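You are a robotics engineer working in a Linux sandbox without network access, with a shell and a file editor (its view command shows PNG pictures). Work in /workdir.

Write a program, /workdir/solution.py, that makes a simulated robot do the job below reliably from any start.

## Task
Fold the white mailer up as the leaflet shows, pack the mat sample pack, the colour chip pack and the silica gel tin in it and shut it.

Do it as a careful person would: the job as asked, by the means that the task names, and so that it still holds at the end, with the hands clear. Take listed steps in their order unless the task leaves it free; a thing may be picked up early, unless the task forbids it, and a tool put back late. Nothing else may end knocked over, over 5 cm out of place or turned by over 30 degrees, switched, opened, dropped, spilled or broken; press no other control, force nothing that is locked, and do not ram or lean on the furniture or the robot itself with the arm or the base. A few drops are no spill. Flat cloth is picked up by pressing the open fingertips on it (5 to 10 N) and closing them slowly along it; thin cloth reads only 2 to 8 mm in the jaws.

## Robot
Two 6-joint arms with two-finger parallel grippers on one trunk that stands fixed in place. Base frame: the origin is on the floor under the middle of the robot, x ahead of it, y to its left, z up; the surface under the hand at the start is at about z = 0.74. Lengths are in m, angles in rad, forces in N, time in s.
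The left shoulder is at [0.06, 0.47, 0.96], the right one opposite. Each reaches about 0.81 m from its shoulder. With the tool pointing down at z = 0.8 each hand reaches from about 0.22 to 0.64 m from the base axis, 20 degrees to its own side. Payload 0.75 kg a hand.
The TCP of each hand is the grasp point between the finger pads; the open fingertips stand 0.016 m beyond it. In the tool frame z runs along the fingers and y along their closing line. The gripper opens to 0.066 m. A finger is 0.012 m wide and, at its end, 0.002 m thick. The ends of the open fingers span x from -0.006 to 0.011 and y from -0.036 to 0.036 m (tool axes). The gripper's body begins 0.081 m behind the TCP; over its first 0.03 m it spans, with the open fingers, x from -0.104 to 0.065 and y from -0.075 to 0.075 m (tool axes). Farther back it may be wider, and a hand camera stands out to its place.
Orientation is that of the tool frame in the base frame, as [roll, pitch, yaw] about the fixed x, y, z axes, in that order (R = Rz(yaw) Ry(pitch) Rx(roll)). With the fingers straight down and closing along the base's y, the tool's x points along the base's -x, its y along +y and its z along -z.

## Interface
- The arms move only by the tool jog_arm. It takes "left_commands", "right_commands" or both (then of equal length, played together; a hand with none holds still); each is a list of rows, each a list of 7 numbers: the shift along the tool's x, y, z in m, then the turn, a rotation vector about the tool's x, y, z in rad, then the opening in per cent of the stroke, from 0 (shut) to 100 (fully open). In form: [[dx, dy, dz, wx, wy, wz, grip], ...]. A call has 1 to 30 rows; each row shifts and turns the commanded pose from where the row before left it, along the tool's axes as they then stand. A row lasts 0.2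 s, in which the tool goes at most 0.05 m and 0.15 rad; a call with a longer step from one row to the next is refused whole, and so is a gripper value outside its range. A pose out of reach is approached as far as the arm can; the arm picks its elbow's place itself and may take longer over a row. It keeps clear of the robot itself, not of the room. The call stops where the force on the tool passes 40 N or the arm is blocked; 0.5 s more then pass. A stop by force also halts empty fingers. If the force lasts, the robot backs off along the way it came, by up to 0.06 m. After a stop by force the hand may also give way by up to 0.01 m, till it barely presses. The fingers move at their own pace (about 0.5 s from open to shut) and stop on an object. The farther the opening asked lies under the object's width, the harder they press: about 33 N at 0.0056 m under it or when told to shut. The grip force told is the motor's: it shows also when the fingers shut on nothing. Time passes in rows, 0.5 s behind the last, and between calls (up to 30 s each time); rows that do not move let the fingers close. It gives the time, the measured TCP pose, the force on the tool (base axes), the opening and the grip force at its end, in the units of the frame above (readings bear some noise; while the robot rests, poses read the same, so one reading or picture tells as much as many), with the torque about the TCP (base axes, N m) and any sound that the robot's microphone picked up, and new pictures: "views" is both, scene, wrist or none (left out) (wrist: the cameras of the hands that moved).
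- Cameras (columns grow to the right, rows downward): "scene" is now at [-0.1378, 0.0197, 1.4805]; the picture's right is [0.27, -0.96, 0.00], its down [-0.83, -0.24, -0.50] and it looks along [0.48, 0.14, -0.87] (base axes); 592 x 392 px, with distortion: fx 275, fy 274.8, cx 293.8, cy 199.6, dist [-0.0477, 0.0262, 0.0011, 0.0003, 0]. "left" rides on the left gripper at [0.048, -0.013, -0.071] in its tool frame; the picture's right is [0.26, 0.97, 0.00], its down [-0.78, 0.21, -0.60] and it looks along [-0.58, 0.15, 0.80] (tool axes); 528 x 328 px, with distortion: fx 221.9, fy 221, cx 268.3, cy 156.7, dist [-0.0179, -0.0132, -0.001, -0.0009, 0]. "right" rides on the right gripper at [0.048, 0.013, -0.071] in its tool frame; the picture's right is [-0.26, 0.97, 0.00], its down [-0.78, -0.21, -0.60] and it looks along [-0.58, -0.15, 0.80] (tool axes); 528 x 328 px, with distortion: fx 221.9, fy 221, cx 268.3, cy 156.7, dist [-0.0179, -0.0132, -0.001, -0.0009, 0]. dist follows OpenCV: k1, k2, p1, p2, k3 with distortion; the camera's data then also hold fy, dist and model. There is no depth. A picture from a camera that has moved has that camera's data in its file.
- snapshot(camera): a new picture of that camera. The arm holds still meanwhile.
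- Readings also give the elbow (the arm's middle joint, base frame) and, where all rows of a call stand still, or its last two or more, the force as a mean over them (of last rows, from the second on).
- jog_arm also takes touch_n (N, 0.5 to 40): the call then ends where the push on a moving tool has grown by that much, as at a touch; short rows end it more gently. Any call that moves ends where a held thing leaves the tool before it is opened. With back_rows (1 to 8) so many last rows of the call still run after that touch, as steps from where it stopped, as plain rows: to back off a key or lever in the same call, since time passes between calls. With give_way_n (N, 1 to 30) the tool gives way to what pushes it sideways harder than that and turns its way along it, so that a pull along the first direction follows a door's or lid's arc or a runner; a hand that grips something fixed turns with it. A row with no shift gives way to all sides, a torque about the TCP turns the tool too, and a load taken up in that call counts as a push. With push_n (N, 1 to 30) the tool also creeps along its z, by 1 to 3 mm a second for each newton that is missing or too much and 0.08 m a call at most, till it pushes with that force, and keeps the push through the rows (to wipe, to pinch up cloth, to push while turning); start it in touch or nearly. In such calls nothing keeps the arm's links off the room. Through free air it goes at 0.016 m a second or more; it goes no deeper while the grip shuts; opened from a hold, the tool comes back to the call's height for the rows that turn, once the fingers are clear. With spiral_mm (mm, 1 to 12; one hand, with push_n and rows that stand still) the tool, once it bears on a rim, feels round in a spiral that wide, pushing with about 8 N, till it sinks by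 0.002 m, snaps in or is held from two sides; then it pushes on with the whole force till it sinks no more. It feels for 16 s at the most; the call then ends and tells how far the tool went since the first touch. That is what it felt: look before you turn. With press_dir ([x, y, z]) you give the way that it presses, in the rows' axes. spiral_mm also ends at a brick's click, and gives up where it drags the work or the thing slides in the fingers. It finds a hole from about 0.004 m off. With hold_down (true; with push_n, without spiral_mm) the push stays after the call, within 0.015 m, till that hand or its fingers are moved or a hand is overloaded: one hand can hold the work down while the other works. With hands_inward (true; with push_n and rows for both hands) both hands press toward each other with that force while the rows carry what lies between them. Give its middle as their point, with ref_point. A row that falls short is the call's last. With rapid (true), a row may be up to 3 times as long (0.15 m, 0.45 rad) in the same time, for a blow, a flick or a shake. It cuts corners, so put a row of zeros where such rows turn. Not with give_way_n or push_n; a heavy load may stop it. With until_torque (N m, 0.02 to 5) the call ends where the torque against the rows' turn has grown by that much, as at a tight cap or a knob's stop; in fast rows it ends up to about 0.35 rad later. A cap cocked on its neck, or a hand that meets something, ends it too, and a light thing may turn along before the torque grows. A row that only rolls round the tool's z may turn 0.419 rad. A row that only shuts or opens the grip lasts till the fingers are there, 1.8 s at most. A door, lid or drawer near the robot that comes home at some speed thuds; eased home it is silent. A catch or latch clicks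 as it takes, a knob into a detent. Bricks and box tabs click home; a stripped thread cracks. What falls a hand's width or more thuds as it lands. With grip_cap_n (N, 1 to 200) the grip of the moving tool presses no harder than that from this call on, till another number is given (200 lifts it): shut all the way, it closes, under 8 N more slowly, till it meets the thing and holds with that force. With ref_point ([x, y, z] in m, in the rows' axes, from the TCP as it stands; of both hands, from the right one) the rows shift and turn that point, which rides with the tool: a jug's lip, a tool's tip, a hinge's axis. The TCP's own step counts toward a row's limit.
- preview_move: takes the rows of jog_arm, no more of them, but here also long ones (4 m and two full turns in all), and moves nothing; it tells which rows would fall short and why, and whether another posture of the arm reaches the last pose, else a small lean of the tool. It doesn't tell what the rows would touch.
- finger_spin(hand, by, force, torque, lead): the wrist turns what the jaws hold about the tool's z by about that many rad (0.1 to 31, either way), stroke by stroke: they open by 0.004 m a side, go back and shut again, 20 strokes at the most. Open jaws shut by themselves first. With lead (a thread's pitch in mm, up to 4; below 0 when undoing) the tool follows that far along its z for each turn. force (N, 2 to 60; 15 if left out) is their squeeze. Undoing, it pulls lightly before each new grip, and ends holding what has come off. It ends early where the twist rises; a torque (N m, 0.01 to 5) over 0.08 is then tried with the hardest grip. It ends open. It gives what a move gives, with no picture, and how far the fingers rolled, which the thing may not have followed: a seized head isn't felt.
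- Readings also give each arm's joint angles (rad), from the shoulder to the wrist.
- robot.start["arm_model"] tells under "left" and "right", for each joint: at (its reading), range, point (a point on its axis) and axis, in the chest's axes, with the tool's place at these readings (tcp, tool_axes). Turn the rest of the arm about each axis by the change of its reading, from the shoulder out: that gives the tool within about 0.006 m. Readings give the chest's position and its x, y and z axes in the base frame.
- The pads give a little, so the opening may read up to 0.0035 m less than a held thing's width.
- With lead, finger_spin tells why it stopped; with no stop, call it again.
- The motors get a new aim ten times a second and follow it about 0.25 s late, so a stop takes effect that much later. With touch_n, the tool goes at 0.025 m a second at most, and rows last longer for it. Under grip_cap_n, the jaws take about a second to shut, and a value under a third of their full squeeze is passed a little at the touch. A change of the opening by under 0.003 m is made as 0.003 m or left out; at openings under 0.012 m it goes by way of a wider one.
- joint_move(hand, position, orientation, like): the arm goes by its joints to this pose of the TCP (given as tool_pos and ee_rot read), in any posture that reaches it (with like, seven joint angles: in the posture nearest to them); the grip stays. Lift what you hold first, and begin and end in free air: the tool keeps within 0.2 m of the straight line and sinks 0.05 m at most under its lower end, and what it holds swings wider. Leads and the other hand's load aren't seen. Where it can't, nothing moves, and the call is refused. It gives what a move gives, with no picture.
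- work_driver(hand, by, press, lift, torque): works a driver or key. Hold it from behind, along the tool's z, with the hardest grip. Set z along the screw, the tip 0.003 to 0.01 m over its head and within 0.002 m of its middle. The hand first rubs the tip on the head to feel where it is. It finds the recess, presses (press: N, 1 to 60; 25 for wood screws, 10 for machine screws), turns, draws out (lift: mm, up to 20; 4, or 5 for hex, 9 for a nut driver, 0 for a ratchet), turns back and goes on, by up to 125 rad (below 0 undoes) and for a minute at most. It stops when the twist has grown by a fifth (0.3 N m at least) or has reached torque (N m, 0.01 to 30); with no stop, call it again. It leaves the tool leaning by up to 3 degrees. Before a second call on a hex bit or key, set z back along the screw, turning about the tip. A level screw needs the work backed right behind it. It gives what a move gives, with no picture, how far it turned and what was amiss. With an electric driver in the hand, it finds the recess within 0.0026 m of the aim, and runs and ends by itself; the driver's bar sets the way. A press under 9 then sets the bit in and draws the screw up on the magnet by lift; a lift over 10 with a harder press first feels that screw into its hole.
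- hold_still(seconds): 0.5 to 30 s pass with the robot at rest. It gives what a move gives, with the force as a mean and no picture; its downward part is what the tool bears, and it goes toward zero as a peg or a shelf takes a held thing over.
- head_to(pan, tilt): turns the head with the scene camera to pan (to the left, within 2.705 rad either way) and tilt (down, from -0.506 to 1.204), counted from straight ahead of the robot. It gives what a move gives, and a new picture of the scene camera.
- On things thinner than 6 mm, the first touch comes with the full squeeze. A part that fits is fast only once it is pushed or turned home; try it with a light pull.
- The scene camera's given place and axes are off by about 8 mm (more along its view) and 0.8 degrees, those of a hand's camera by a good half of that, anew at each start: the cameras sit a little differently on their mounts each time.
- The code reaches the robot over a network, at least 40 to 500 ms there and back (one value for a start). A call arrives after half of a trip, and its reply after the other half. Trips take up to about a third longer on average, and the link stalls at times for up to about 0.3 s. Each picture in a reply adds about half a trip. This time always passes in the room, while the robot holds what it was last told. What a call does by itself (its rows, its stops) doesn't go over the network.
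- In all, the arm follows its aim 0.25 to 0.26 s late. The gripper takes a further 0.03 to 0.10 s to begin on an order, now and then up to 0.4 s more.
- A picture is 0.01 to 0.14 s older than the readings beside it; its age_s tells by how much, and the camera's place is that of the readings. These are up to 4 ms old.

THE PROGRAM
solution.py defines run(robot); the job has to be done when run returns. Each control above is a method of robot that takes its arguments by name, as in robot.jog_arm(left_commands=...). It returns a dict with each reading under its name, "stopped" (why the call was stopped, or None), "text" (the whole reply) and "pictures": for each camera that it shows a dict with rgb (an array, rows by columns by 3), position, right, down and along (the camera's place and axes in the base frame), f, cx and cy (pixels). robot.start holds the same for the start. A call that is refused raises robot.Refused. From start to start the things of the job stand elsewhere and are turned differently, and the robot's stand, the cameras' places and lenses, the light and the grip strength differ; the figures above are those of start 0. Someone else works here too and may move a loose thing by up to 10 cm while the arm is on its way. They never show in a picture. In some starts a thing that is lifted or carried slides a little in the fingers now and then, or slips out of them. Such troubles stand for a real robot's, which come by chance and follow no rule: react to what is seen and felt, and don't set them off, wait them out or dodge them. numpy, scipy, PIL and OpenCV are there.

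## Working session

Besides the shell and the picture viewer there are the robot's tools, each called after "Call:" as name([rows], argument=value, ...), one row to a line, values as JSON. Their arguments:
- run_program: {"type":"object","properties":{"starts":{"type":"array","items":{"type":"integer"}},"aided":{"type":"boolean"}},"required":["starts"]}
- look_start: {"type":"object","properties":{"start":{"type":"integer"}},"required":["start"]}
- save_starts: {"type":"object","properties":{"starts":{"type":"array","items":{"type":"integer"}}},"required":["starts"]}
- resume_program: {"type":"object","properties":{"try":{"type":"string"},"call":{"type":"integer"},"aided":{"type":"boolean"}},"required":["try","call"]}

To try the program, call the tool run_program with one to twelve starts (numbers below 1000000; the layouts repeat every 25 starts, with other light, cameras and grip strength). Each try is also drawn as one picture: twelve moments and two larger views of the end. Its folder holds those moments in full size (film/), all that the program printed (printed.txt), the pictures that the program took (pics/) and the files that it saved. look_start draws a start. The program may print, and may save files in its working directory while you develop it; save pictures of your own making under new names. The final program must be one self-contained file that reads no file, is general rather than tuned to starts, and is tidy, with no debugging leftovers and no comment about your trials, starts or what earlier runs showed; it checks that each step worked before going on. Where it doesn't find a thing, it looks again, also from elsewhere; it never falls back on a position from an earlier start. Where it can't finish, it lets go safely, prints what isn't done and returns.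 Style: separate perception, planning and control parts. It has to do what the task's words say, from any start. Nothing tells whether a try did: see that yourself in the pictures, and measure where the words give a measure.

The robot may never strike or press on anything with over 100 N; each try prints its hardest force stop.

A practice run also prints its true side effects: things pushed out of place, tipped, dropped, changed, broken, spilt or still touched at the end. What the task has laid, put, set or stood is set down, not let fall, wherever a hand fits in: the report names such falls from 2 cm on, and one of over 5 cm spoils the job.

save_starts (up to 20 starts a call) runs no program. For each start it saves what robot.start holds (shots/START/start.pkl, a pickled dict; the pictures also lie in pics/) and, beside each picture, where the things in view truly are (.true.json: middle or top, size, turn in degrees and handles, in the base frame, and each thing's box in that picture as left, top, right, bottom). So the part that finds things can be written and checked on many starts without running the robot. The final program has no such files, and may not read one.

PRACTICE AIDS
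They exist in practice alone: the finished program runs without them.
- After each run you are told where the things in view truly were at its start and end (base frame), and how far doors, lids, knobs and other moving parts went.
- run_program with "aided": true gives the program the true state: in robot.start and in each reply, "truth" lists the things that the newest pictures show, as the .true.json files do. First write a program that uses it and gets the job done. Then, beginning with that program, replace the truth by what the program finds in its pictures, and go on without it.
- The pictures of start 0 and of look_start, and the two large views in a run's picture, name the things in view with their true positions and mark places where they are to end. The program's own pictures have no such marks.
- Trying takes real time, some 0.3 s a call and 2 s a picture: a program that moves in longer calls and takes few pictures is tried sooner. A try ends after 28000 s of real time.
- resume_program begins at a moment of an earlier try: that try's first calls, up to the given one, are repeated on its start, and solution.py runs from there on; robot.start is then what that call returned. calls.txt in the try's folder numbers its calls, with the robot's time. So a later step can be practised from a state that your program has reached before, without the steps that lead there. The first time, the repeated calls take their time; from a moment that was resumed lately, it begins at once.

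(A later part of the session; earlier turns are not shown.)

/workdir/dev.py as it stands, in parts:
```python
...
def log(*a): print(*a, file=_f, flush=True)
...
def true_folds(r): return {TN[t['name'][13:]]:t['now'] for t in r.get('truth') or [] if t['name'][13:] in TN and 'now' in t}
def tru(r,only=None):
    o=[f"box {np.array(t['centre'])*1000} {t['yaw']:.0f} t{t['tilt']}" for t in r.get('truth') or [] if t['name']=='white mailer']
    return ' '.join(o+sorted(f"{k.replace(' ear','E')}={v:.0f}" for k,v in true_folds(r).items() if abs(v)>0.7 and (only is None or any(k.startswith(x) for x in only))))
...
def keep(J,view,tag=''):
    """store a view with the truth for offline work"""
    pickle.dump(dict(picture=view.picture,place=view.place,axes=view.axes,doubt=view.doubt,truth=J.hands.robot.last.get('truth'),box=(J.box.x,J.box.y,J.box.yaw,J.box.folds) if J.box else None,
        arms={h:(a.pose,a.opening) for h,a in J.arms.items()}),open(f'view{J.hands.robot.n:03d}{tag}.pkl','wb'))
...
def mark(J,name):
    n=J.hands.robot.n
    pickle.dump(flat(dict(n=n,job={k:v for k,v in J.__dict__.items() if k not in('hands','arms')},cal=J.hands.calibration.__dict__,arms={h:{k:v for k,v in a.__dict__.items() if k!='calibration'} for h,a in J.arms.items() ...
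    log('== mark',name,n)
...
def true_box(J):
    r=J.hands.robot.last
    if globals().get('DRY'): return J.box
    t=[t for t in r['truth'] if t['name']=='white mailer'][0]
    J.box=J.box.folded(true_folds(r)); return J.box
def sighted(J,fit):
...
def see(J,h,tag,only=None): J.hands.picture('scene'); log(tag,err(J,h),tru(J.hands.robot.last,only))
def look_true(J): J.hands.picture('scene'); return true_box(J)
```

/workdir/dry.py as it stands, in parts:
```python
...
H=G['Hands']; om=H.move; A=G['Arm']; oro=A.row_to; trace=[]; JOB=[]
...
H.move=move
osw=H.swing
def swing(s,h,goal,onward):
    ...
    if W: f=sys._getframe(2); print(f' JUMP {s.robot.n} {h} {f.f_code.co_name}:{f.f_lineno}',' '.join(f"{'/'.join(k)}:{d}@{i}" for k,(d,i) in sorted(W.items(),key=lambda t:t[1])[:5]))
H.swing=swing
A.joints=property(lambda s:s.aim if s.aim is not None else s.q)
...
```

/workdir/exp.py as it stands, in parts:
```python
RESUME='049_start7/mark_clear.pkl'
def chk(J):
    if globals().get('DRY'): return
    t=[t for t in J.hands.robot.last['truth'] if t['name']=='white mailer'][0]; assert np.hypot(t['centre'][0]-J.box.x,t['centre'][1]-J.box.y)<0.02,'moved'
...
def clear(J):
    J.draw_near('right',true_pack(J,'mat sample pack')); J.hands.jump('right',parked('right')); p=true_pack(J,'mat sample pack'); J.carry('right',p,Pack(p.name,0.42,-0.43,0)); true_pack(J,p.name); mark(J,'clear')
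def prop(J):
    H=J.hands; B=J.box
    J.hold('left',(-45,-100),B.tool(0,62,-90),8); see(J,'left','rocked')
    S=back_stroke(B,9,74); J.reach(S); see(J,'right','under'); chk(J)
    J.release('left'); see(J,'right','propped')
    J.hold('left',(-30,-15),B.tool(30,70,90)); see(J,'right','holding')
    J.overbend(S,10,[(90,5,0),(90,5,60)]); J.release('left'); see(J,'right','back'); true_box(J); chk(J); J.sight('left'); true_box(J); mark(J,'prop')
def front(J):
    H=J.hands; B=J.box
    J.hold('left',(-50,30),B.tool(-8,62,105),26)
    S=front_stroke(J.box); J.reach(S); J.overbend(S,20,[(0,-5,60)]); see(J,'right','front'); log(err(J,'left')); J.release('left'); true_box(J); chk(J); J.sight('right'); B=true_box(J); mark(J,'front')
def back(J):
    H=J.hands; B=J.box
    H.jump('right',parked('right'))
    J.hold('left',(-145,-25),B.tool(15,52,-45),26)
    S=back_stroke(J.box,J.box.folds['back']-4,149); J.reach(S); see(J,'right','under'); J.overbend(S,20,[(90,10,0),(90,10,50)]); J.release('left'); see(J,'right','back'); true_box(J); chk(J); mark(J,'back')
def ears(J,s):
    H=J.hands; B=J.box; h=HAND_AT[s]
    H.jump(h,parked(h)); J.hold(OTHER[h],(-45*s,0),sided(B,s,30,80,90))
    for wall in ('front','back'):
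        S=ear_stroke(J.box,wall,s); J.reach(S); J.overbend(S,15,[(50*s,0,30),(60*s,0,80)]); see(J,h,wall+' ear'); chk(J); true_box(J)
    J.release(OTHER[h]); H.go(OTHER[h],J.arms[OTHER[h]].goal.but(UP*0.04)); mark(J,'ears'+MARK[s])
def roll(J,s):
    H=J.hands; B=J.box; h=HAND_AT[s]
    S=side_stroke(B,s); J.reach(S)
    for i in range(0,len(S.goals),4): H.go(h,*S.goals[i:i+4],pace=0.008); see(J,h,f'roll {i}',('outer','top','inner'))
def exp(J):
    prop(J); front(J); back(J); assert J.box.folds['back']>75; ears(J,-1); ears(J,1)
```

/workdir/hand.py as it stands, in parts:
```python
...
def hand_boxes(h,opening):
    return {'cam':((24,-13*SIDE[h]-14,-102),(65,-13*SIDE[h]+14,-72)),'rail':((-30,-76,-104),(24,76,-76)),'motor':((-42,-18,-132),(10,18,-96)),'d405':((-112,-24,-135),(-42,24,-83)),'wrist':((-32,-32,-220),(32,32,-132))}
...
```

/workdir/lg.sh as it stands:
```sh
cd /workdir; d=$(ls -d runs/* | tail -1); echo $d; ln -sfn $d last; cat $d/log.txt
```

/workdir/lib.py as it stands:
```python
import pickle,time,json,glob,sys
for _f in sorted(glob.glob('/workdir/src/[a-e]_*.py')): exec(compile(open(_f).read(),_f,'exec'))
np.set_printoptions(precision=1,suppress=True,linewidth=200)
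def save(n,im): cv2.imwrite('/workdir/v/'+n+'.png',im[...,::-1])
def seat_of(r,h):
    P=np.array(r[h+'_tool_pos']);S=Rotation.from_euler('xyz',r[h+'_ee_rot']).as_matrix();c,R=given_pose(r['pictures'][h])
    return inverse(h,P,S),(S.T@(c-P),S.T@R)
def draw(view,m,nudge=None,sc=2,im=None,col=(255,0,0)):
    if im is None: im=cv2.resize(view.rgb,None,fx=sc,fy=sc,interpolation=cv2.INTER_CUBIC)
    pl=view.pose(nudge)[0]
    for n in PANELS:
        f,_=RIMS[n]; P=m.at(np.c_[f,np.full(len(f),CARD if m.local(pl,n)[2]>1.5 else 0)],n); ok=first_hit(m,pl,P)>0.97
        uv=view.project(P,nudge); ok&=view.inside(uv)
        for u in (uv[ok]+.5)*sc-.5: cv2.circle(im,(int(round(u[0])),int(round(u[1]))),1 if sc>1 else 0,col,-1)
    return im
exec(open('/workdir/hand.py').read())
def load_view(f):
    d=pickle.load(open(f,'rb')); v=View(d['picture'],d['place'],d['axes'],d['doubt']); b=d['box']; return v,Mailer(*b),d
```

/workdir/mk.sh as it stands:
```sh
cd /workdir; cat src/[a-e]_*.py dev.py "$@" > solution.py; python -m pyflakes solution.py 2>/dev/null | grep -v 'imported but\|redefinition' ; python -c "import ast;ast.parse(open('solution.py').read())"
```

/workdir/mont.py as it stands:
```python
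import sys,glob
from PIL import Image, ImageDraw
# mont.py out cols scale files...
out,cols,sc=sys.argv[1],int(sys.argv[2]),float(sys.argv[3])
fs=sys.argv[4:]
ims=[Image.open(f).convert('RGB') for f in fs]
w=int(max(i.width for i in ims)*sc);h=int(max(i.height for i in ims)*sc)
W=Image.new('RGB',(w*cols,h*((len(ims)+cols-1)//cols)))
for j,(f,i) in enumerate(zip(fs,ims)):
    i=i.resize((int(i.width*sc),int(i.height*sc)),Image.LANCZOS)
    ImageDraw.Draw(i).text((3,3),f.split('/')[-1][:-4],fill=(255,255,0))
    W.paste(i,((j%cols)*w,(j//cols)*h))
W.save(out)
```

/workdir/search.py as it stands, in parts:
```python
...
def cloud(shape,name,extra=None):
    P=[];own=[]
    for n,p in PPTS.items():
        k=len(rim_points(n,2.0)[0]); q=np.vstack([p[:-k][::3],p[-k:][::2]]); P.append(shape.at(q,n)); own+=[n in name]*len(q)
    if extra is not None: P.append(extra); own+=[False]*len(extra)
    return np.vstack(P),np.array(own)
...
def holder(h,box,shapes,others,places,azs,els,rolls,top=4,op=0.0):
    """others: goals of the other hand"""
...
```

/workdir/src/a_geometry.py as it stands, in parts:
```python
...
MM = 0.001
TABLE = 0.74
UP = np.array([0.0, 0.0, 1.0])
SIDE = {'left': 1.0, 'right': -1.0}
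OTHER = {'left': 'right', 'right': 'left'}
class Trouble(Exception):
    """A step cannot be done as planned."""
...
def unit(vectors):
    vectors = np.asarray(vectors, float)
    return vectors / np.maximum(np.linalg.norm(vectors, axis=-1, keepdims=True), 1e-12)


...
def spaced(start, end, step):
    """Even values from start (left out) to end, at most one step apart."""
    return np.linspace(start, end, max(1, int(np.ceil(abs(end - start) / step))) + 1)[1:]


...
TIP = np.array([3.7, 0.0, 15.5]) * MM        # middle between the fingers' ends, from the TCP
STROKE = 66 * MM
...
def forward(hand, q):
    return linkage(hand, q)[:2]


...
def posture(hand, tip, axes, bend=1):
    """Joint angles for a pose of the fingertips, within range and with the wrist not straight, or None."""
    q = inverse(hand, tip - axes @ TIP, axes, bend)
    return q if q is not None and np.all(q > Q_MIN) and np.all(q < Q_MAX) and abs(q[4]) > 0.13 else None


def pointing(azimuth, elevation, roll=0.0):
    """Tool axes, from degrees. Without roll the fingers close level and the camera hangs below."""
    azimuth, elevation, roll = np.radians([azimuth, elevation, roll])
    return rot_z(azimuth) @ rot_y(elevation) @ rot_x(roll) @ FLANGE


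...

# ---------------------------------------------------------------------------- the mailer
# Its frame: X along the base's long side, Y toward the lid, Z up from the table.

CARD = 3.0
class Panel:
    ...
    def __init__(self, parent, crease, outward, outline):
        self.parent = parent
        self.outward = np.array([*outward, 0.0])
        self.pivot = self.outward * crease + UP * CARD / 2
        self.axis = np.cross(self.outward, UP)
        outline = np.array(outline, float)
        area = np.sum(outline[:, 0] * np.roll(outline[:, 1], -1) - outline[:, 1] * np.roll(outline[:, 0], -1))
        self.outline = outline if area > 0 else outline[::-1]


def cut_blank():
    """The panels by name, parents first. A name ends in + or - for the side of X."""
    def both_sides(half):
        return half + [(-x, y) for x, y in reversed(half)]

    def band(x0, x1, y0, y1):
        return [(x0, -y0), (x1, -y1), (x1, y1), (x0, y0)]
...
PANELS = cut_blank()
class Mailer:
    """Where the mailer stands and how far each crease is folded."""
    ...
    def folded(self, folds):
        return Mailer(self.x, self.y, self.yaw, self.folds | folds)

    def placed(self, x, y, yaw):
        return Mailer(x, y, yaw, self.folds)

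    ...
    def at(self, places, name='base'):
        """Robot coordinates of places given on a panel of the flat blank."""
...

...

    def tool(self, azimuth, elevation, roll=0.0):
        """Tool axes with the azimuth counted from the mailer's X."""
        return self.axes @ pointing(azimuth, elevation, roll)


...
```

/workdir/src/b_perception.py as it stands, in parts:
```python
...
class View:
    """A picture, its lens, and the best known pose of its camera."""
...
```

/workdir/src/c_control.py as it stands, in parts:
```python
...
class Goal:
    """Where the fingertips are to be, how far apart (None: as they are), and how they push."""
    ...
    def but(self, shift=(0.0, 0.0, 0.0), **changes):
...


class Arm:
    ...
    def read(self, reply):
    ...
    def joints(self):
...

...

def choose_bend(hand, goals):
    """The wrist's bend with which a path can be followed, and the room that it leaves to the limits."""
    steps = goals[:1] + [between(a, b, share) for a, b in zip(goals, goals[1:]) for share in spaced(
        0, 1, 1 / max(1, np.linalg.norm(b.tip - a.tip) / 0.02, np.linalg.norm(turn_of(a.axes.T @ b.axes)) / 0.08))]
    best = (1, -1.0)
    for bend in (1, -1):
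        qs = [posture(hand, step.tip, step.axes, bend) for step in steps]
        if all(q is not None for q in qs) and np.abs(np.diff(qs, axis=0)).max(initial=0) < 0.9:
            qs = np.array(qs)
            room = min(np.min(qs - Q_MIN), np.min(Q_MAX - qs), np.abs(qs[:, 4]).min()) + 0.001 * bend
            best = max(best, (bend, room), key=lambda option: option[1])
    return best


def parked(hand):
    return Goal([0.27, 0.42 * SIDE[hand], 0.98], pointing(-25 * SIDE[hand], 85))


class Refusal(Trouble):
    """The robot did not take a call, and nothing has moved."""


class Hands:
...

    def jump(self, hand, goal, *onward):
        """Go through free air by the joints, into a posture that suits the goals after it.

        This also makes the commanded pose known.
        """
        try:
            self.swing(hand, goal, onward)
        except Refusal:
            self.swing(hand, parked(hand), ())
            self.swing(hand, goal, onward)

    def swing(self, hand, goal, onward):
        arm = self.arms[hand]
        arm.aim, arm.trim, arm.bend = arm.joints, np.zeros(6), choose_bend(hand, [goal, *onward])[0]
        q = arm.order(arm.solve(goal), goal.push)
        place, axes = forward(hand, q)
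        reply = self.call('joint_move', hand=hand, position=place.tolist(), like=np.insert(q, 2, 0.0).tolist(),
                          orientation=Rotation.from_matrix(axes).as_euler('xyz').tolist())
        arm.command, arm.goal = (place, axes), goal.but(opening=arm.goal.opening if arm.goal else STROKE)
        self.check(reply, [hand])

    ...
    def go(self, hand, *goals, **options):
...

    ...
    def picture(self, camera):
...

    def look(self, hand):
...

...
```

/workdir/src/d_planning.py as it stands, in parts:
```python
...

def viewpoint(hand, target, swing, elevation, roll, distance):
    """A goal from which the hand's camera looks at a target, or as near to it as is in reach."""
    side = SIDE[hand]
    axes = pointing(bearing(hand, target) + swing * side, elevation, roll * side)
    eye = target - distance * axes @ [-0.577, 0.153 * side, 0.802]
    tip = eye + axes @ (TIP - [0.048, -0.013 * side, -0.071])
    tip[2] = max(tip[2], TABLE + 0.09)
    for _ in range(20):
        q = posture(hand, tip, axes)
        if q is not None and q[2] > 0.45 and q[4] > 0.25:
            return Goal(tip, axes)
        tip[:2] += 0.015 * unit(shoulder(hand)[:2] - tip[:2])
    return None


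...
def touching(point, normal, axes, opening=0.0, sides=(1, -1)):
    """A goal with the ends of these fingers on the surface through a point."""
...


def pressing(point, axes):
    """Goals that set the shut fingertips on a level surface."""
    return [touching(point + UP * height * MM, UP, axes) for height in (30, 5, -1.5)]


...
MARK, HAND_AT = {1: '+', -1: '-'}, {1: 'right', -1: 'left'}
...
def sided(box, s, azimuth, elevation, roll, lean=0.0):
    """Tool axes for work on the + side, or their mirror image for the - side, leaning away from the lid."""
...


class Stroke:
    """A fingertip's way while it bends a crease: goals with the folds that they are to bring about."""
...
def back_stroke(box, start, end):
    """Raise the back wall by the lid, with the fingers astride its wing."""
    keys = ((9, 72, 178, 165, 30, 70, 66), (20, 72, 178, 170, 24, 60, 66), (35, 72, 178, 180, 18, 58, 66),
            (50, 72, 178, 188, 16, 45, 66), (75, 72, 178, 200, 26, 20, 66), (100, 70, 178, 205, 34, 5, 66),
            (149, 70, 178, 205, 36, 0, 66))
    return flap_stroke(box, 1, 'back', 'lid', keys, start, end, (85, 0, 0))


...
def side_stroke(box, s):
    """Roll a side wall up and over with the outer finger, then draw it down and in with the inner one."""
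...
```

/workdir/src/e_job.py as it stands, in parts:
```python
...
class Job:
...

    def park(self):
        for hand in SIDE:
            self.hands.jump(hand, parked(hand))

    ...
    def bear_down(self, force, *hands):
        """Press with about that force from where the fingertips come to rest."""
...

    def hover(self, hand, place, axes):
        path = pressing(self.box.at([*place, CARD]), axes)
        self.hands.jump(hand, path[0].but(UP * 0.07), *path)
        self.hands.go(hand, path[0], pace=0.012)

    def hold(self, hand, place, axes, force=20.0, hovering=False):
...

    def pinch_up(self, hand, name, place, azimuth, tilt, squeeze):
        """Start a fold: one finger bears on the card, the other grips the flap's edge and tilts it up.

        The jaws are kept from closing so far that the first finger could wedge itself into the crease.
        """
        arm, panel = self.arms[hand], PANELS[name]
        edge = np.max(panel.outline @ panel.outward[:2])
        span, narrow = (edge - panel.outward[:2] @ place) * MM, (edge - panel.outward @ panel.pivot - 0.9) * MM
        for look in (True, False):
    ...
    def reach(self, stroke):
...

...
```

```bash
cd /workdir; sh lg.sh
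```

```text
runs/052_start7
rocked l e[-0.  0. -0.] F[-1.2 -0.5  5.8] box [418.   2. 751.] -91 t10 front=10 inner+=17 inner-=17
under r e[ 1.9  0.2 -0.2] F[ 2.6 -5.6  2.4] box [418.   2. 753.] -91 t12 front=12 inner-=17 wing+=2
propped r e[1.3 0.4 0.1] F[ 2.9 -4.7  2.2] box [418.   2. 753.] -91 t12 front=12 inner-=17 wing+=2
holding r e[ 0.8  0.8 -0.3] F[ 1.4 -2.5  0.2] box [419.   4. 742.] -90 t1 back=9 front=12 lid=4 outer-=1 wing+=21
held back r e[ 0.8 -0.   0.6] F[-1.7  4.3 -2.9] box [417.   4. 741.] -91 t0 back=74 front=12 lid=7 outer-=1 wing+=8
back r e[1.2 0.6 1.1] F[-1.1  5.1 -1.6] box [417.   4. 741.] -91 t0 back=38 front=12 inner-=17 lid=1 wing+=8
   sight 67/147 d(1.3,-4.3,-0.4)
== mark prop 200
held front r e[-2.2 -4.3  0.1] F[ 5.2 -7.2  7.1] box [420.   4. 741.] -89 t0 back=36 front=141 frontE+=-13 frontE-=-13
front r e[ 1.1  0.2 -2.2] F[ 0.7 -0.2 -3.2] box [420.   4. 741.] -89 t0 back=36 front=84 frontE+=-1 frontE-=-1 inner-=17
l e[-2.   0.6 -0.2] F[ 1.4  1.7 21.1]
   sight 72/205 d(-3.0,-6.2,0.4)
== mark front 215
under r e[0.7 2.4 2.2] F[ 2.3 -6.   2.2] box [420.   4. 742.] -89 t0 back=36 front=84 frontE-=-1 inner-=17 top-=1 wing+=8
held back r e[-0.9  3.4  2.3] F[-1.4  2.2  3.1] box [403.   0. 742.] -95 t0 backE-=-9 frontE+=-1 frontE-=-1 inner-=17 lid=10 top-=1 wing+=8
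back r e[ 3.4  3.3 -0.5] F[ 0.6  0.5 -2.2] box [403.   0. 742.] -95 t0 back=82 backE+=-1 backE-=-1 front=84 inner-=17 top-=1 wing+=8
== mark back 234
held front ear- l e[-0.2  3.8  0.7] F[-3.2 -0.   2.9] box [277.   6. 757.] -48 t16 back=16 backE+=2 backE-=-1 inner+=17 lid=107 outer+=3 top+=1 wing+=20 wing-=1
front ear l e[-0.  -0.2 -0.2] F[ 1.4  2.6 -2.8] box [277.   6. 757.] -48 t16 back=15 backE+=2 backE-=-1 inner+=17 lid=107 outer+=3 top+=1 wing+=20 wing-=1
e 1283, in run
    try: exp(J)
         ~~~^^^
  File "solution.py", line 1336, in exp
    prop(J); front(J); back(J); assert J.box.folds['back']>75; ears(J,-1); ears(J,1)
                                                               ~~~~^^^^^^
  File "solution.py", line 1329, in ears
    S=ear_stroke(J.box,wall,s); J.reach(S); J.overbend(S,15,[(50*s,0,30),(60*s,0,80)]); see(J,h,wall+' ear'); chk(J); true_box(J)
                                                                                                              ~~~^^^
  File "solution.py", line 1302, in chk
    t=[t for t in J.hands.robot.last['truth'] if t['name']=='white mailer'][0]; assert np.hypot(t['centre'][0]-J.box.x,t['centre'][1]-J.box.y)<0.02,'moved'
                                                                                       ^^^^^^^^^^^^^^^^^^^^^^^^^^^^^^^^^^^^^^^^^^^^^^^^^^^^^^^^^^^^
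AssertionError: moved

calls 248 time 114
```

```bash
cd /workdir; python - <<'E'
p='/workdir/src/c_control.py'; s=open(p).read()
a=s.index("    def jump(self"); b=s.index("        arm = self.arms[hand]\n        arm.aim, arm.trim")
s=s[:a]+'''    def jump(self, hand, goal, bend):
        """Go through free air by the joints. This also makes the commanded pose known."""
'''+s[b:]
s=s.replace("np.zeros(6), choose_bend(hand, [goal, *onward])[0]","np.zeros(6), bend")
s=s.replace('''def parked(hand):
    return Goal([0.27, 0.42 * SIDE[hand], 0.98], pointing(-25 * SIDE[hand], 85))


''','')
a=s.index("def choose_bend"); b=s.index("class Refusal"); cb=s[a:b]; s=s[:a]+s[b:]
open(p,'w').write(s)

p='/workdir/src/a_geometry.py'; s=open(p).read()
s=s.replace('''# ---------------------------------------------------------------------------- the mailer
''','''def hand_boxes(hand, opening):
    """Lowest and highest corners of boxes round a hand, in its tool's axes and from its fingertips."""
    half, eye = opening / 2 / MM, -13 * SIDE[hand]
    return np.array([[(-14, -half - 14, -12), (16, half + 14, 16)], [(-29, -half - 27, -81), (25, half + 27, -12)],
                     [(-30, -76, -104), (24, 76, -76)], [(24, eye - 14, -102), (65, eye + 14, -72)],
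                     [(-112, -24, -135), (10, 24, -83)], [(-32, -32, -220), (32, 32, -132)]]) * MM - TIP


def box_points(low, high, step):
    """Points all through a box, its corners among them."""
    return np.stack(np.meshgrid(*[np.r_[a, spaced(a, b, step)] for a, b in zip(low, high)]), -1).reshape(-1, 3)


# ---------------------------------------------------------------------------- the mailer
''')
s=s.replace('''        self.outline = outline if area > 0 else outline[::-1]
''','''        self.outline = outline if area > 0 else outline[::-1]
        sides = unit(np.roll(self.outline, -1, 0) - self.outline)
        self.inward = np.c_[-sides[:, 1], sides[:, 0]]
        grid = box_points(outline.min(0), outline.max(0), 14) if False else None

    def depth(self, places):
        """How far places lie within the outline; below zero they lie outside."""
        return np.min(places @ self.inward.T - np.sum(self.outline * self.inward, 1), -1)
'''.replace("        grid = box_points(outline.min(0), outline.max(0), 14) if False else None\n",'''        grid = box_points(outline.min(0), outline.max(0), 14)
        grid = np.vstack([outline, grid[self.depth(grid) > -2]])
        self.points = np.c_[grid, np.full(len(grid), CARD / 2)]
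'''))
s=s.replace("for a, b in zip(low, high)]), -1).reshape(-1, 3)","for a, b in zip(low, high)]), -1).reshape(-1, len(low))")
s=s.replace('''    def tool(self, azimuth''','''    def cloud(self):
        return np.vstack([self.at(panel.points, name) for name, panel in PANELS.items()])

    def tool(self, azimuth''')
open(p,'w').write(s)

p='/workdir/src/d_planning.py'; s=open(p).read()
s=s.replace('''def viewpoint(hand''','''def parked(hand):
    return Goal([0.27, 0.42 * SIDE[hand], 0.98], pointing(-25 * SIDE[hand], 85))


'''+cb+'''def hand_cloud(hand, tip, axes, opening):
    return tip + np.vstack([box_points(*box, 0.025) for box in hand_boxes(hand, opening)]) @ axes.T


class Travel:
    """Plans joint moves that keep a hand clear of some points, the table and the robot's deck."""

    MARGIN = 0.03
    DECK = (0.215, 0.835)         # the deck ends at this x, and this is its top

    def __init__(self, hand, opening, obstacles, load=0.0):
        self.hand, self.obstacles, self.boxes = hand, obstacles, hand_boxes(hand, opening)
        if load:
            self.boxes = np.vstack([self.boxes, [[(-load, -0.03, -0.012), (load, 0.03, 0.008)]]])
        self.corners = np.vstack([box_points(*box, 1.0) for box in self.boxes])

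    def clearance(self, tip, axes):
        corners, points = tip + self.corners @ axes.T, (self.obstacles - tip) @ axes
        points = points[np.linalg.norm(points - [0, 0, -0.1], axis=1) < 0.19][:, None]
        apart = np.maximum(self.boxes[:, 0] - points, points - self.boxes[:, 1])
        apart = np.linalg.norm(np.maximum(apart, 0), axis=2) + np.minimum(apart.max(2), 0)
        return min(apart.min(initial=1.0), corners[:, 2].min() - TABLE - 0.012,
                   np.maximum(corners[:, 0] - self.DECK[0], corners[:, 2] - self.DECK[1]).min())

    def risk(self, start, end):
        """The cost of one move between two postures: one, and more for coming close or swinging wide."""
        shares = np.r_[0, spaced(0, 1, 0.09 / max(np.abs(end - start)[:3].max() * 2, np.abs(end - start).max(), 0.3))]
        poses = [forward(self.hand, start + share * (end - start)) for share in shares]
        places = np.array([place for place, _ in poses])
        astray = np.linalg.norm(places - places[0] - shares[:, None] * (places[-1] - places[0]), axis=1).max()
        if astray > 0.17 or places[:, 2].min() < min(places[0, 2], places[-1, 2]) - 0.04:
            return 1e4
        gaps = np.array([self.clearance(place + axes @ TIP, axes) for place, axes in poses])
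        wanted = np.minimum(self.MARGIN, np.maximum(gaps[0] - shares, gaps[-1] - 1 + shares) * 0 + max(
            0.012, min(gaps[0], gaps[-1]) - 0.002))
        return 1 + np.sum(np.maximum(wanted - gaps, 0) ** 2) / (5 * MM) ** 2

    def around(self, goal, bend):
        """Stations near a goal, farther from the work, each with its posture and the risk between the two."""
        side, home = SIDE[self.hand], posture(self.hand, goal.tip, goal.axes, bend)
        stations = []
        for shift in ((0, 0, 0.07), (0, 0.08 * side, 0.05), (-0.02, 0.03 * side, 0.15), (-0.04, 0.14 * side, 0.14),
                      (-0.08, 0.08 * side, 0.22)):
            station = goal.but(shift)
            q = posture(self.hand, station.tip, station.axes, bend)
            if home is not None and q is not None:
                stations.append(([(station, bend)], q, self.risk(home, q)))
        return stations

    def plan(self, joints, goal, bend, detour=False):
        """Goals with their wrist bends that lead from a posture to a goal; with detour, by the parking place."""
        end, rest = posture(self.hand, goal.tip, goal.axes, bend), parked(self.hand)
        if end is None:
            raise Trouble(f'the {self.hand} hand does not reach {np.round(goal.tip, 3)}')
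        if not detour and self.risk(joints, end) < 1.5:
            return [(goal, bend)]
        place, axes = forward(self.hand, joints)
        exits = [([], joints, 0.0)] + self.around(Goal(place + axes @ TIP, axes), np.copysign(1, joints[4]))
        entries = [([], end, 0.0)] + self.around(goal, bend)
        middle = posture(self.hand, rest.tip, rest.axes)
        out, into = (min([(risk + self.risk(q, middle), legs) for legs, q, risk in stations], key=lambda o: o[0])
                     for stations in (exits, entries))
        best = (out[0] + into[0], out[1] + [(rest, 1)] + into[1])
        for (first, start, risk), (last, stop, more) in [(a, b) for a in exits for b in entries if not detour]:
            if risk + more + 1 < best[0]:
                best = min(best, (risk + more + self.risk(start, stop), first + last), key=lambda option: option[0])
        return best[1] + [(goal, bend)]


def viewpoint(hand''')
s=s.replace('''        wanted = np.minimum(self.MARGIN, np.maximum(gaps[0] - shares, gaps[-1] - 1 + shares) * 0 + max(
            0.012, min(gaps[0], gaps[-1]) - 0.002))
''','''        wanted = np.clip(min(gaps[0], gaps[-1]) - 0.002, 0.015, self.MARGIN)
''')
s=s.replace('''(75, 72, 178, 200, 26, 20, 66), (100, 70, 178, 205, 34, 5, 66),
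            (149, 70, 178, 205, 36, 0, 66))''','''(75, 68, 190, 200, 26, 20, 66), (100, 60, 198, 205, 34, 5, 66),
            (149, 60, 198, 205, 36, 0, 66))''')
open(p,'w').write(s)

p='/workdir/src/e_job.py'; s=open(p).read()
s=s.replace("self.hands.jump(","self.travel(")
s=s.replace('''    def park(self):''','''    def travel(self, hand, goal, *onward, load=0.0):
        """Bring a hand through free air to a goal, in a posture that suits the goals after it."""
        arm, other = self.arms[hand], self.arms[OTHER[hand]]
        obstacles = [hand_cloud(other.hand, *other.pose, other.opening)] + ([self.box.cloud()] if self.box else [])
        travel, bend = Travel(hand, arm.opening, np.vstack(obstacles), load), choose_bend(hand, [goal, *onward])[0]
        for detour in (False, True):
            try:
                for station, station_bend in travel.plan(arm.joints, goal, bend, detour):
                    self.hands.jump(hand, station, station_bend)
                return
            except Refusal:
                if detour:
                    raise

    def park(self):''')
open(p,'w').write(s)

p='/workdir/dry.py'; s=open(p).read()
s=s.replace("osw=H.swing","osw=H.jump").replace("H.swing=swing","H.jump=swing")
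open(p,'w').write(s)

p='/workdir/dev.py'; s=open(p).read()
s=s.replace("    J.box=J.box.folded(true_folds(r)); return J.box","    J.box=J.box.folded(true_folds(r)).placed(t['centre'][0]-0.0005,t['centre'][1]-0.003,np.radians(t['yaw'])); return J.box")
s+='''def views(J,tag):
    if globals().get('DRY'): return
    for h in SIDE:
        g=viewpoint(h,J.box.at([-25*SIDE[h],20,30]),-15,80,0,0.29); J.travel(h,g); J.hands.go(h,g.but(opening=STROKE)); keep(J,J.hands.look(h),tag+h); true_box(J); J.travel(h,parked(h))
    keep(J,View(J.hands.picture('scene')),tag+'scene'); log(tag,tru(J.hands.robot.last)); true_box(J)
'''
open(p,'w').write(s)

p='/workdir/exp.py'; s=open(p).read()
s=s.replace("H.jump(","J.travel(").replace("J.hands.jump(","J.travel(").replace("049_start7/mark_clear","052_start7/mark_front").replace("    prop(J); front(J); back(J); assert","    back(J); assert")
s=s.replace("B.tool(15,52,-45),26)","B.tool(15,52,-45),31)").replace("J.box.folds['back']-4,149)","J.box.folds['back']-4,153)").replace("true_box(J); chk(J); mark(J,'back')","true_box(J); views(J,'back'); mark(J,'back')").replace("mark(J,'ears'+MARK[s])","views(J,'ears'+MARK[s]); mark(J,'ears'+MARK[s])")
s=s.replace("def back(J):\n    H=J.hands; B=J.box","def back(J):\n    H=J.hands; B=look_true(J)")
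open(p,'w').write(s)
E
sh mk.sh exp.py; time python dry.py | grep -v 'pinch_up.*tip/\|bear_down\|release' | grep -v 'ear.:-*[01]@[0-9]*$'
```

```text
Traceback (most recent call last):
  File "solution.py", line 1380, in run
    try: exp(J)
         ~~~^^^
  File "solution.py", line 1438, in exp
    back(J); assert J.box.folds['back']>75; ears(J,-1); ears(J,1)
    ~~~~^^^
  File "solution.py", line 1424, in back
    J.travel('right',parked('right'))
    ~~~~~~~~^^^^^^^^^^^^^^^^^^^^^^^^^
  File "solution.py", line 1132, in travel
    obstacles = [hand_cloud(other.hand, *other.pose, other.opening)] + ([self.box.cloud()] if self.box else [])
                 ~~~~~~~~~~^^^^^^^^^^^^^^^^^^^^^^^^^^^^^^^^^^^^^^^^
  File "solution.py", line 803, in hand_cloud
    return tip + np.vstack([box_points(*box, 0.025) for box in hand_boxes(hand, opening)]) @ axes.T
                            ~~~~~~~~~~^^^^^^^^^^^^^
TypeError: box_points() takes 3 positional arguments but 4 were given

real	0m1.573s
user	0m1.416s
sys	0m0.228s
```

```bash
cd /workdir; sed -i 's/hand_boxes/_hand_boxes/g' hand.py search.py; sh mk.sh exp.py; time python dry.py | grep -v 'pinch_up.*tip/\|bear_down\|release' | grep -v 'ear.:-*[01]@[0-9]*$'
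```

```text
 call 225 reach:1293 n11 room 0.14 r/fing/wing+:-4@10
 call 227 overbend:1297 n54 room 0.14 r/fing/wing+:-4@0
 JUMP 257 left hover:1230 rail/tuck:20@11
real	0m31.337s
user	0m31.141s
sys	0m0.221s
```

Call:
resume_program(try="052_start7", call=215, aided=true)

```text
start 7: the program ran to its end; ended at 708 s after 104 calls; force stops 0; side effects: none; picture: runs/053_start7/film.png
truly, at the start (base frame, m): white mailer middle [0.354, 0.041, 0.741], turned -92.0 degrees; mat sample pack middle [0.621, -0.254, 0.748], turned 118.0 degrees; white mailer inside top [0.358, 0.041, 0.743], turned -92.0 degrees; colour chip pack middle [0.417, 0.331, 0.748], turned -97.0 degrees; silica gel tin middle [0.554, 0.305, 0.748], turned -56.0 degrees; white mailer left inner wall middle [0.36, 0.237, 0.741], turned to 0.0 degrees (shut 90.0, open 0.0); white mailer right front ear middle [0.269, -0.075, 0.741], turned to -0.0 degrees (shut 90.0, open 0.0); white mailer right outer wall middle [0.351, -0.088, 0.741], turned to -0.0 degrees (shut 90.0, open 0.0); white mailer left wall top middle [0.359, 0.204, 0.741], turned to 0.0 degrees (shut 90.0, open 0.0); white mailer right wall top middle [0.35, -0.122, 0.741], turned to 0.0 degrees (shut 90.0, open 0.0); white mailer right inner wall middle [0.349, -0.155, 0.741], turned to 0.0 degrees (shut 90.0, open 0.0); white mailer front wall middle [0.272, 0.043, 0.741], turned to -0.0 degrees (shut 90.0, open 0.0); white mailer left back ear middle [0.439, 0.156, 0.741], turned to 0.0 degrees (shut 90.0, open 0.0); white mailer left outer wall middle [0.358, 0.17, 0.741], turned to -0.0 degrees (shut 90.0, open 0.0); white mailer left lid wing middle [0.522, 0.145, 0.741], turned to 0.0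 degrees (shut 90.0, open 0.0); white mailer right back ear middle [0.433, -0.079, 0.741], turned to 0.0 degrees (shut 90.0, open 0.0)
truly, at the end (base frame, m): white mailer middle [0.416, 0.004, 0.741], turned -90.0 degrees; mat sample pack middle [0.424, -0.427, 0.748], turned 0.0 degrees; white mailer inside top [0.42, 0.004, 0.743], turned -90.0 degrees; colour chip pack middle [0.417, 0.331, 0.748], turned -97.0 degrees; silica gel tin middle [0.554, 0.305, 0.748], turned -56.0 degrees; white mailer left inner wall middle [0.418, 0.198, 0.751], turned to 16.7 degrees (shut 90.0, open 0.0); white mailer right inner wall middle [0.415, -0.191, 0.75], turned to 16.5 degrees (shut 90.0, open 0.0); white mailer left wall top middle [0.417, 0.166, 0.742], turned to 1.1 degrees (shut 90.0, open 0.0); white mailer right wall top middle [0.415, -0.159, 0.742], turned to 0.4 degrees (shut 90.0, open 0.0); white mailer left front ear middle [0.379, 0.101, 0.776], turned to 85.4 degrees (shut 90.0, open 0.0); white mailer right lid wing middle [0.49, -0.106, 0.851], turned to 5.2 degrees (shut 90.0, open 0.0); white mailer right front ear middle [0.378, -0.092, 0.776], turned to 87.6 degrees (shut 90.0, open 0.0); white mailer left lid wing middle [0.494, 0.112, 0.851], turned to 0.0 degrees (shut 90.0, open 0.0); white mailer left outer wall middle [0.417, 0.133, 0.742], turned to 0.0 degrees (shut 90.0, open 0.0); white mailer right outer wall middle [0.415, -0.125, 0.742], turned to 0.0 degrees (shut 90.0, open 0.0); white mailer left back ear middle [0.456, 0.102, 0.776], turned to 80.8 degrees (shut 90.0, open 0.0)
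truly, parts that move: white mailer left inner wall turns from 90 (shut) to 0 (open) degrees: 0 at the start, 0 to 16.8 on the way, 16.7 at the end; white mailer right front ear turns from 90 (shut) to 0 (open) degrees: -0 at the start, -12.8 to 146.5 on the way, 87.6 at the end; white mailer right outer wall turns from 90 (shut) to 0 (open) degrees: -0 at the start, -0 to 0.1 on the way, 0 at the end; white mailer left wall top turns from 90 (shut) to 0 (open) degrees: 0 at the start, 0 to 1.6 on the way, 1.1 at the end; white mailer right wall top turns from 90 (shut) to 0 (open) degrees: 0 at the start, 0 to 0.6 on the way, 0.4 at the end; white mailer right inner wall turns from 90 (shut) to 0 (open) degrees: 0 at the start, 0 to 16.6 on the way, 16.5 at the end; white mailer front wall turns from 90 (shut) to 0 (open) degrees: -0 at the start, -0 to 141 on the way, 74.8 at the end; white mailer left back ear turns from 90 (shut) to 0 (open) degrees: 0 at the start, -9.4 to 136.1 on the way, 80.8 at the end
```

```bash
cd /workdir; sh lg.sh
```

```text
runs/053_start7
under r e[-0.4 -0.2  1.5] F[ 2.9 -5.5  1.7] box [420.   5. 742.] -89 t0 back=36 front=84 frontE-=-1 inner-=17 top-=1 wing+=8
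held back r e[-1.   4.3  2.4] F[-0.2  0.7  4.2] box [416.   4. 742.] -90 t0 backE-=-9 front=78 frontE+=-1 inner-=17 lid=21 top-=2 wing+=4
back r e[0.2 0.9 0.9] F[ 0.1  0.3 -2.1] box [416.   3. 742.] -90 t0 backE+=-1 backE-=-1 front=78 inner-=17 lid=9 top-=1 wing+=5
back box [416.   3. 742.] -90 t0 backE+=-1 inner+=17 inner-=17 top-=1 wing+=5
== mark back 245
held front ear- l e[ 1.6  0.4 -0.7] F[-0.8  0.2  2.2] box [416.   3. 741.] -90 t0 back=83 backE+=-1 backE-=-1 front=76 frontE-=143 lid=9 top-=1
front ear l e[ 0.9 -1.5 -0.6] F[ 0.9  2.  -2.7] box [416.   3. 741.] -90 t0 back=83 backE+=-1 front=75 frontE-=86 inner-=17 lid=9 wing+=5
held back ear- l e[-0.5  3.8  0.4] F[-0.8 -1.5  1.6] box [416.   3. 741.] -90 t0 back=73 backE+=-1 backE-=136 front=75 frontE-=86 inner-=17 top-=1
back ear l e[-1.3  1.3 -0.2] F[ 1.2  4.3 -2.9] box [416.   3. 741.] -90 t0 back=73 backE+=-1 backE-=81 front=75 inner-=17 lid=9 top-=1
ears- box [416.   3. 741.] -90 t0 backE+=-1 frontE-=86 inner+=16 inner-=17 top-=1 wing+=5
== mark ears- 282
held front ear+ r e[-0.9  0.9  0. ] F[ 2.1 -0.3  1.8] box [416.   3. 741.] -90 t0 back=73 backE+=-1 backE-=81 front=75 frontE+=146 frontE-=86 inner+=16 top-=1
front ear r e[ 2.   2.6 -0.3] F[-0.7  1.1 -1.8] box [416.   3. 741.] -90 t0 back=73 backE-=81 front=75 frontE+=88 frontE-=86 inner+=16 lid=9 top-=1 wing+=5
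held back ear+ r e[-0.2  0.9  0.3] F[ 1.2 -1.5  0.9] box [416.   4. 741.] -90 t0 back=73 backE+=143 backE-=81 front=75 frontE+=88 frontE-=85 lid=9 wing+=5
back ear r e[-1.5  1.  -0.6] F[-2.5  3.1 -2.2] box [416.   4. 741.] -90 t0 back=73 backE+=85 backE-=81 front=75 frontE-=85 inner+=16 top-=1 wing+=5
ears+ box [416.   4. 741.] -90 t0 backE-=81 frontE+=88 frontE-=85 inner+=16 inner-=17 top-=1 wing+=5
== mark ears+ 319
calls 319 time 143
```

```bash
cd /workdir; ls last/*.pkl; python mont.py v/m.png 2 1.4 $(ls last/pics/*left.png | tail -1) $(ls last/pics/*right.png | tail -1) ; cat > t.py <<'E'
exec(open('lib.py').read()); exec(open('search.py').read())
B=Mailer(0.415,0,-np.pi/2,{'inner+':17,'inner-':17,'front':80,'back':80,'lid':5,'wing+':8,'front ear+':86,'front ear-':86,'back ear+':84,'back ear-':84})
S=side_stroke(B,1); sh=[g.shape for g in S.goals] if 0 else [B,B.folded({'outer+':90,'top+':45,'inner+':36}),B.folded({'outer+':90,'top+':80,'inner+':41})]
holder('left',B,sh,S.goals[::4]+S.goals[-1:],[(x,y) for x in(-60,-45,-30) for y in (-10,0,10)],range(0,61,15),range(62,87,6),list(range(75,166,15)),top=6)
E
time python t.py
```

```text
last/mark_back.pkl
last/mark_ears+.pkl
last/mark_ears-.pkl
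last/view238backleft.pkl
last/view243backright.pkl
last/view245backscene.pkl
last/view276ears-left.pkl
last/view280ears-right.pkl
last/view282ears-scene.pkl
last/view313ears+left.pkl
last/view317ears+right.pkl
last/view319ears+scene.pkl
  hold (np.float64(8.0), 7, 15, (-30, -10), (15, 68, 165))
  hold (np.float64(3.0), 3, 2, (-45, 10), (15, 68, 75))
  hold (np.float64(2.6), 1, 3, (-30, 0), (0, 62, 90))
  hold (np.float64(2.6), 1, 2, (-60, 10), (30, 74, 90))
  hold (np.float64(2.4), 3, 1, (-45, -10), (0, 68, 75))
  hold (np.float64(1.6), 2, 0, (-30, 10), (15, 62, 105))
real	0m4.486s
user	0m7.088s
sys	0m0.245s
```

View /workdir/v/m.png

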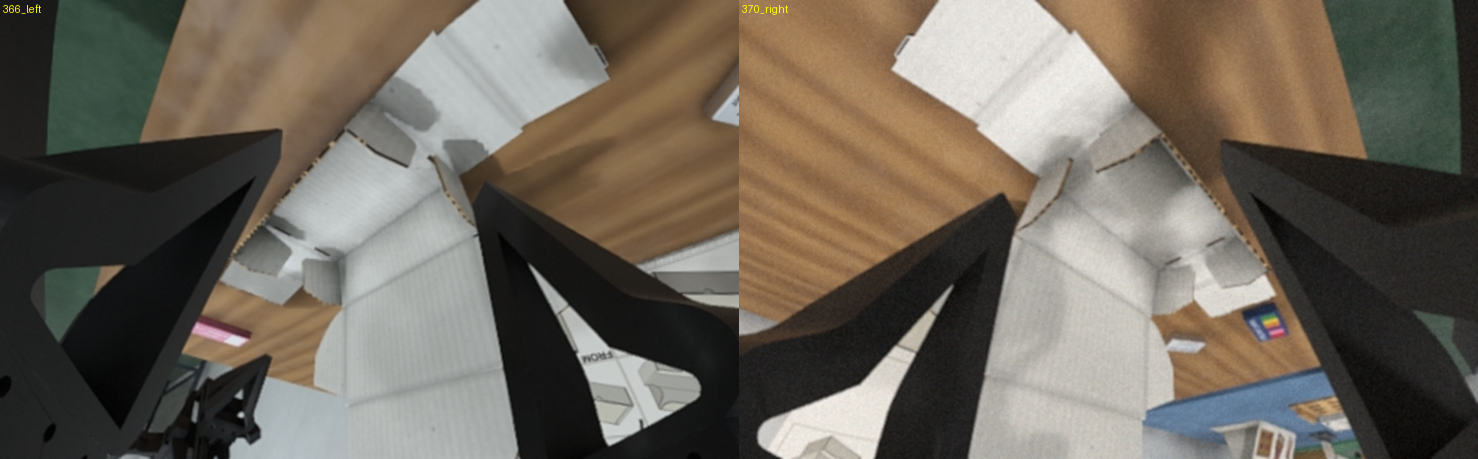

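```bash
cd /workdir; python - <<'E'
p='/workdir/src/d_planning.py'; s=open(p).read()
s=s.replace('''def pressing(point, axes):
    """Goals that set the shut fingertips on a level surface."""
    return [touching(point + UP * height * MM, UP, axes) for height in (30, 5, -1.5)]''','''def pressing(point, axes, opening=0.0):
    """Goals that set the fingertips on a level surface."""
    return [touching(point + UP * height * MM, UP, axes, opening) for height in (30, 5, -1.5)]''')
s=s.replace("(75, 68, 190, 200, 26, 20, 66), (100, 60, 198, 205, 34, 5, 66),\n            (149, 60, 198, 205, 36, 0, 66))","(75, 68, 180, 200, 26, 20, 66), (100, 60, 182, 205, 34, 5, 66),\n            (149, 60, 182, 205, 36, 0, 66))")
open(p,'w').write(s)
p='/workdir/src/e_job.py'; s=open(p).read()
a=s.index("    def hover("); b=s.index("    def pinch_up")
s=s[:a]+'''    def hold(self, hand, place, axes, force=20.0, opening=0.0):
        path = pressing(self.box.at([*place, CARD]), axes, opening)
        above = path[0].but(UP * 0.06)
        self.travel(hand, above, *path)
        self.hands.go(hand, above, above, path[0], pace=0.015)
        self.hands.go(hand, *path, pace=0.01)
        self.bear_down(force, hand)

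'''+s[b:]
open(p,'w').write(s)
p='/workdir/exp.py'; s=open(p).read()
a=s.index("def roll(")
s=s[:a]+'''def roll(J,s):
    H=J.hands; B=J.box; h=HAND_AT[s]
    J.hold(OTHER[h],(-92*s,-5),sided(B,-s,180,93,-90,12),22,STROKE)
    S=side_stroke(B,s); J.reach(S)
    for i in range(0,len(S.goals),4): H.go(h,*S.goals[i:i+4],pace=0.008); see(J,h,f'roll {i} '+' '.join(f'{v:.0f}' for v in S.plan[min(i+3,len(S.goals)-1)]),tuple(n+MARK[s] for n in ('outer','top','inner'))+('front','back'))
    mark(J,'rolled')
def exp(J):
    roll(J,1)
'''
s=s.replace("052_start7/mark_front","053_start7/mark_ears+")
open(p,'w').write(s)
p='/workdir/dev.py'; s=open(p).read()
s+='''_add=Stroke.add
def _add2(s,shape,*a,**k):
    _add(s,shape,*a,**k); m=s.crease[-1]
    if s.crease.startswith('outer'): s.__dict__.setdefault('plan',[]).append([shape.folds[n+m] for n in ('outer','top','inner')])
Stroke.add=_add2
'''
open(p,'w').write(s)
E
sh mk.sh exp.py; python dry.py | grep -v 'pinch_up.*tip/\|bear_down\|release' | grep -v 'ear.:-*[01]@[0-9]*$'
```

```text
(no output)
```

Call:
resume_program(try="053_start7", call=319, aided=true)

```text
start 7: the program ran to its end; ended at 745 s after 30 calls; force stops 1, the hardest at 44 N; side effects: sm box is still touched; sm box right inner is still touched; picture: runs/054_start7/film.png
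truly, at the start (base frame, m): white mailer middle [0.354, 0.041, 0.741], turned -92.0 degrees; mat sample pack middle [0.621, -0.254, 0.748], turned 118.0 degrees; white mailer inside top [0.358, 0.041, 0.743], turned -92.0 degrees; colour chip pack middle [0.417, 0.331, 0.748], turned -97.0 degrees; silica gel tin middle [0.554, 0.305, 0.748], turned -56.0 degrees; white mailer left inner wall middle [0.36, 0.237, 0.741], turned to 0.0 degrees (shut 90.0, open 0.0); white mailer right front ear middle [0.269, -0.075, 0.741], turned to -0.0 degrees (shut 90.0, open 0.0); white mailer right outer wall middle [0.351, -0.088, 0.741], turned to -0.0 degrees (shut 90.0, open 0.0); white mailer left wall top middle [0.359, 0.204, 0.741], turned to 0.0 degrees (shut 90.0, open 0.0); white mailer right wall top middle [0.35, -0.122, 0.741], turned to 0.0 degrees (shut 90.0, open 0.0); white mailer right inner wall middle [0.349, -0.155, 0.741], turned to 0.0 degrees (shut 90.0, open 0.0); white mailer front wall middle [0.272, 0.043, 0.741], turned to -0.0 degrees (shut 90.0, open 0.0); white mailer left back ear middle [0.439, 0.156, 0.741], turned to 0.0 degrees (shut 90.0, open 0.0); white mailer left outer wall middle [0.358, 0.17, 0.741], turned to -0.0 degrees (shut 90.0, open 0.0); white mailer left lid wing middle [0.522, 0.145, 0.741], turned to 0.0 degrees (shut 90.0, open 0.0); white mailer right back ear middle [0.433, -0.079, 0.741], turned to 0.0 degrees (shut 90.0, open 0.0)
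truly, at the end (base frame, m): white mailer middle [0.417, 0.004, 0.741], turned -90.0 degrees; mat sample pack middle [0.424, -0.427, 0.748], turned 0.0 degrees; white mailer inside top [0.421, 0.004, 0.743], turned -90.0 degrees; colour chip pack middle [0.417, 0.331, 0.748], turned -97.0 degrees; white mailer right wall top middle [0.417, -0.084, 0.804], turned to 59.6 degrees (shut 90.0, open 0.0); white mailer right inner wall middle [0.417, -0.053, 0.795], turned to 43.8 degrees (shut 90.0, open 0.0); white mailer left outer wall middle [0.417, 0.133, 0.742], turned to 0.0 degrees (shut 90.0, open 0.0); white mailer left front ear middle [0.356, 0.122, 0.769], turned to -0.6 degrees (shut 90.0, open 0.0); white mailer right outer wall middle [0.417, -0.091, 0.772], turned to 96.5 degrees (shut 90.0, open 0.0); white mailer left back ear middle [0.456, 0.103, 0.776], turned to 80.6 degrees (shut 90.0, open 0.0); white mailer right back ear middle [0.458, -0.081, 0.775], turned to 116.2 degrees (shut 90.0, open 0.0); white mailer right front ear middle [0.376, -0.08, 0.775], turned to 118.2 degrees (shut 90.0, open 0.0); white mailer left wall top middle [0.417, 0.167, 0.742], turned to 1.0 degrees (shut 90.0, open 0.0); white mailer right lid wing middle [0.491, -0.105, 0.851], turned to 5.3 degrees (shut 90.0, open 0.0); white mailer front wall middle [0.356, 0.004, 0.771], turned to 74.5 degrees (shut 90.0, open 0.0); white mailer left inner wall middle [0.417, 0.199, 0.751], turned to 16.7 degrees (shut 90.0, open 0.0)
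truly, parts that move: white mailer left inner wall turns from 90 (shut) to 0 (open) degrees: 0 at the start, 0 to 16.8 on the way, 16.7 at the end; white mailer right front ear turns from 90 (shut) to 0 (open) degrees: -0 at the start, -0.8 to 146.5 on the way, 118.2 at the end; white mailer right outer wall turns from 90 (shut) to 0 (open) degrees: -0 at the start, -0 to 96.5 on the way, 96.5 at the end; white mailer left wall top turns from 90 (shut) to 0 (open) degrees: 0 at the start, 0 to 1.6 on the way, 1 at the end; white mailer right wall top turns from 90 (shut) to 0 (open) degrees: 0 at the start, -4.6 to 60.4 on the way, 59.6 at the end; white mailer right inner wall turns from 90 (shut) to 0 (open) degrees: 0 at the start, 0 to 86.9 on the way, 43.8 at the end; white mailer front wall turns from 90 (shut) to 0 (open) degrees: -0 at the start, -0 to 84 on the way, 74.5 at the end; white mailer left back ear turns from 90 (shut) to 0 (open) degrees: 0 at the start, -9.4 to 135.8 on the way, 80.6 at the end
```

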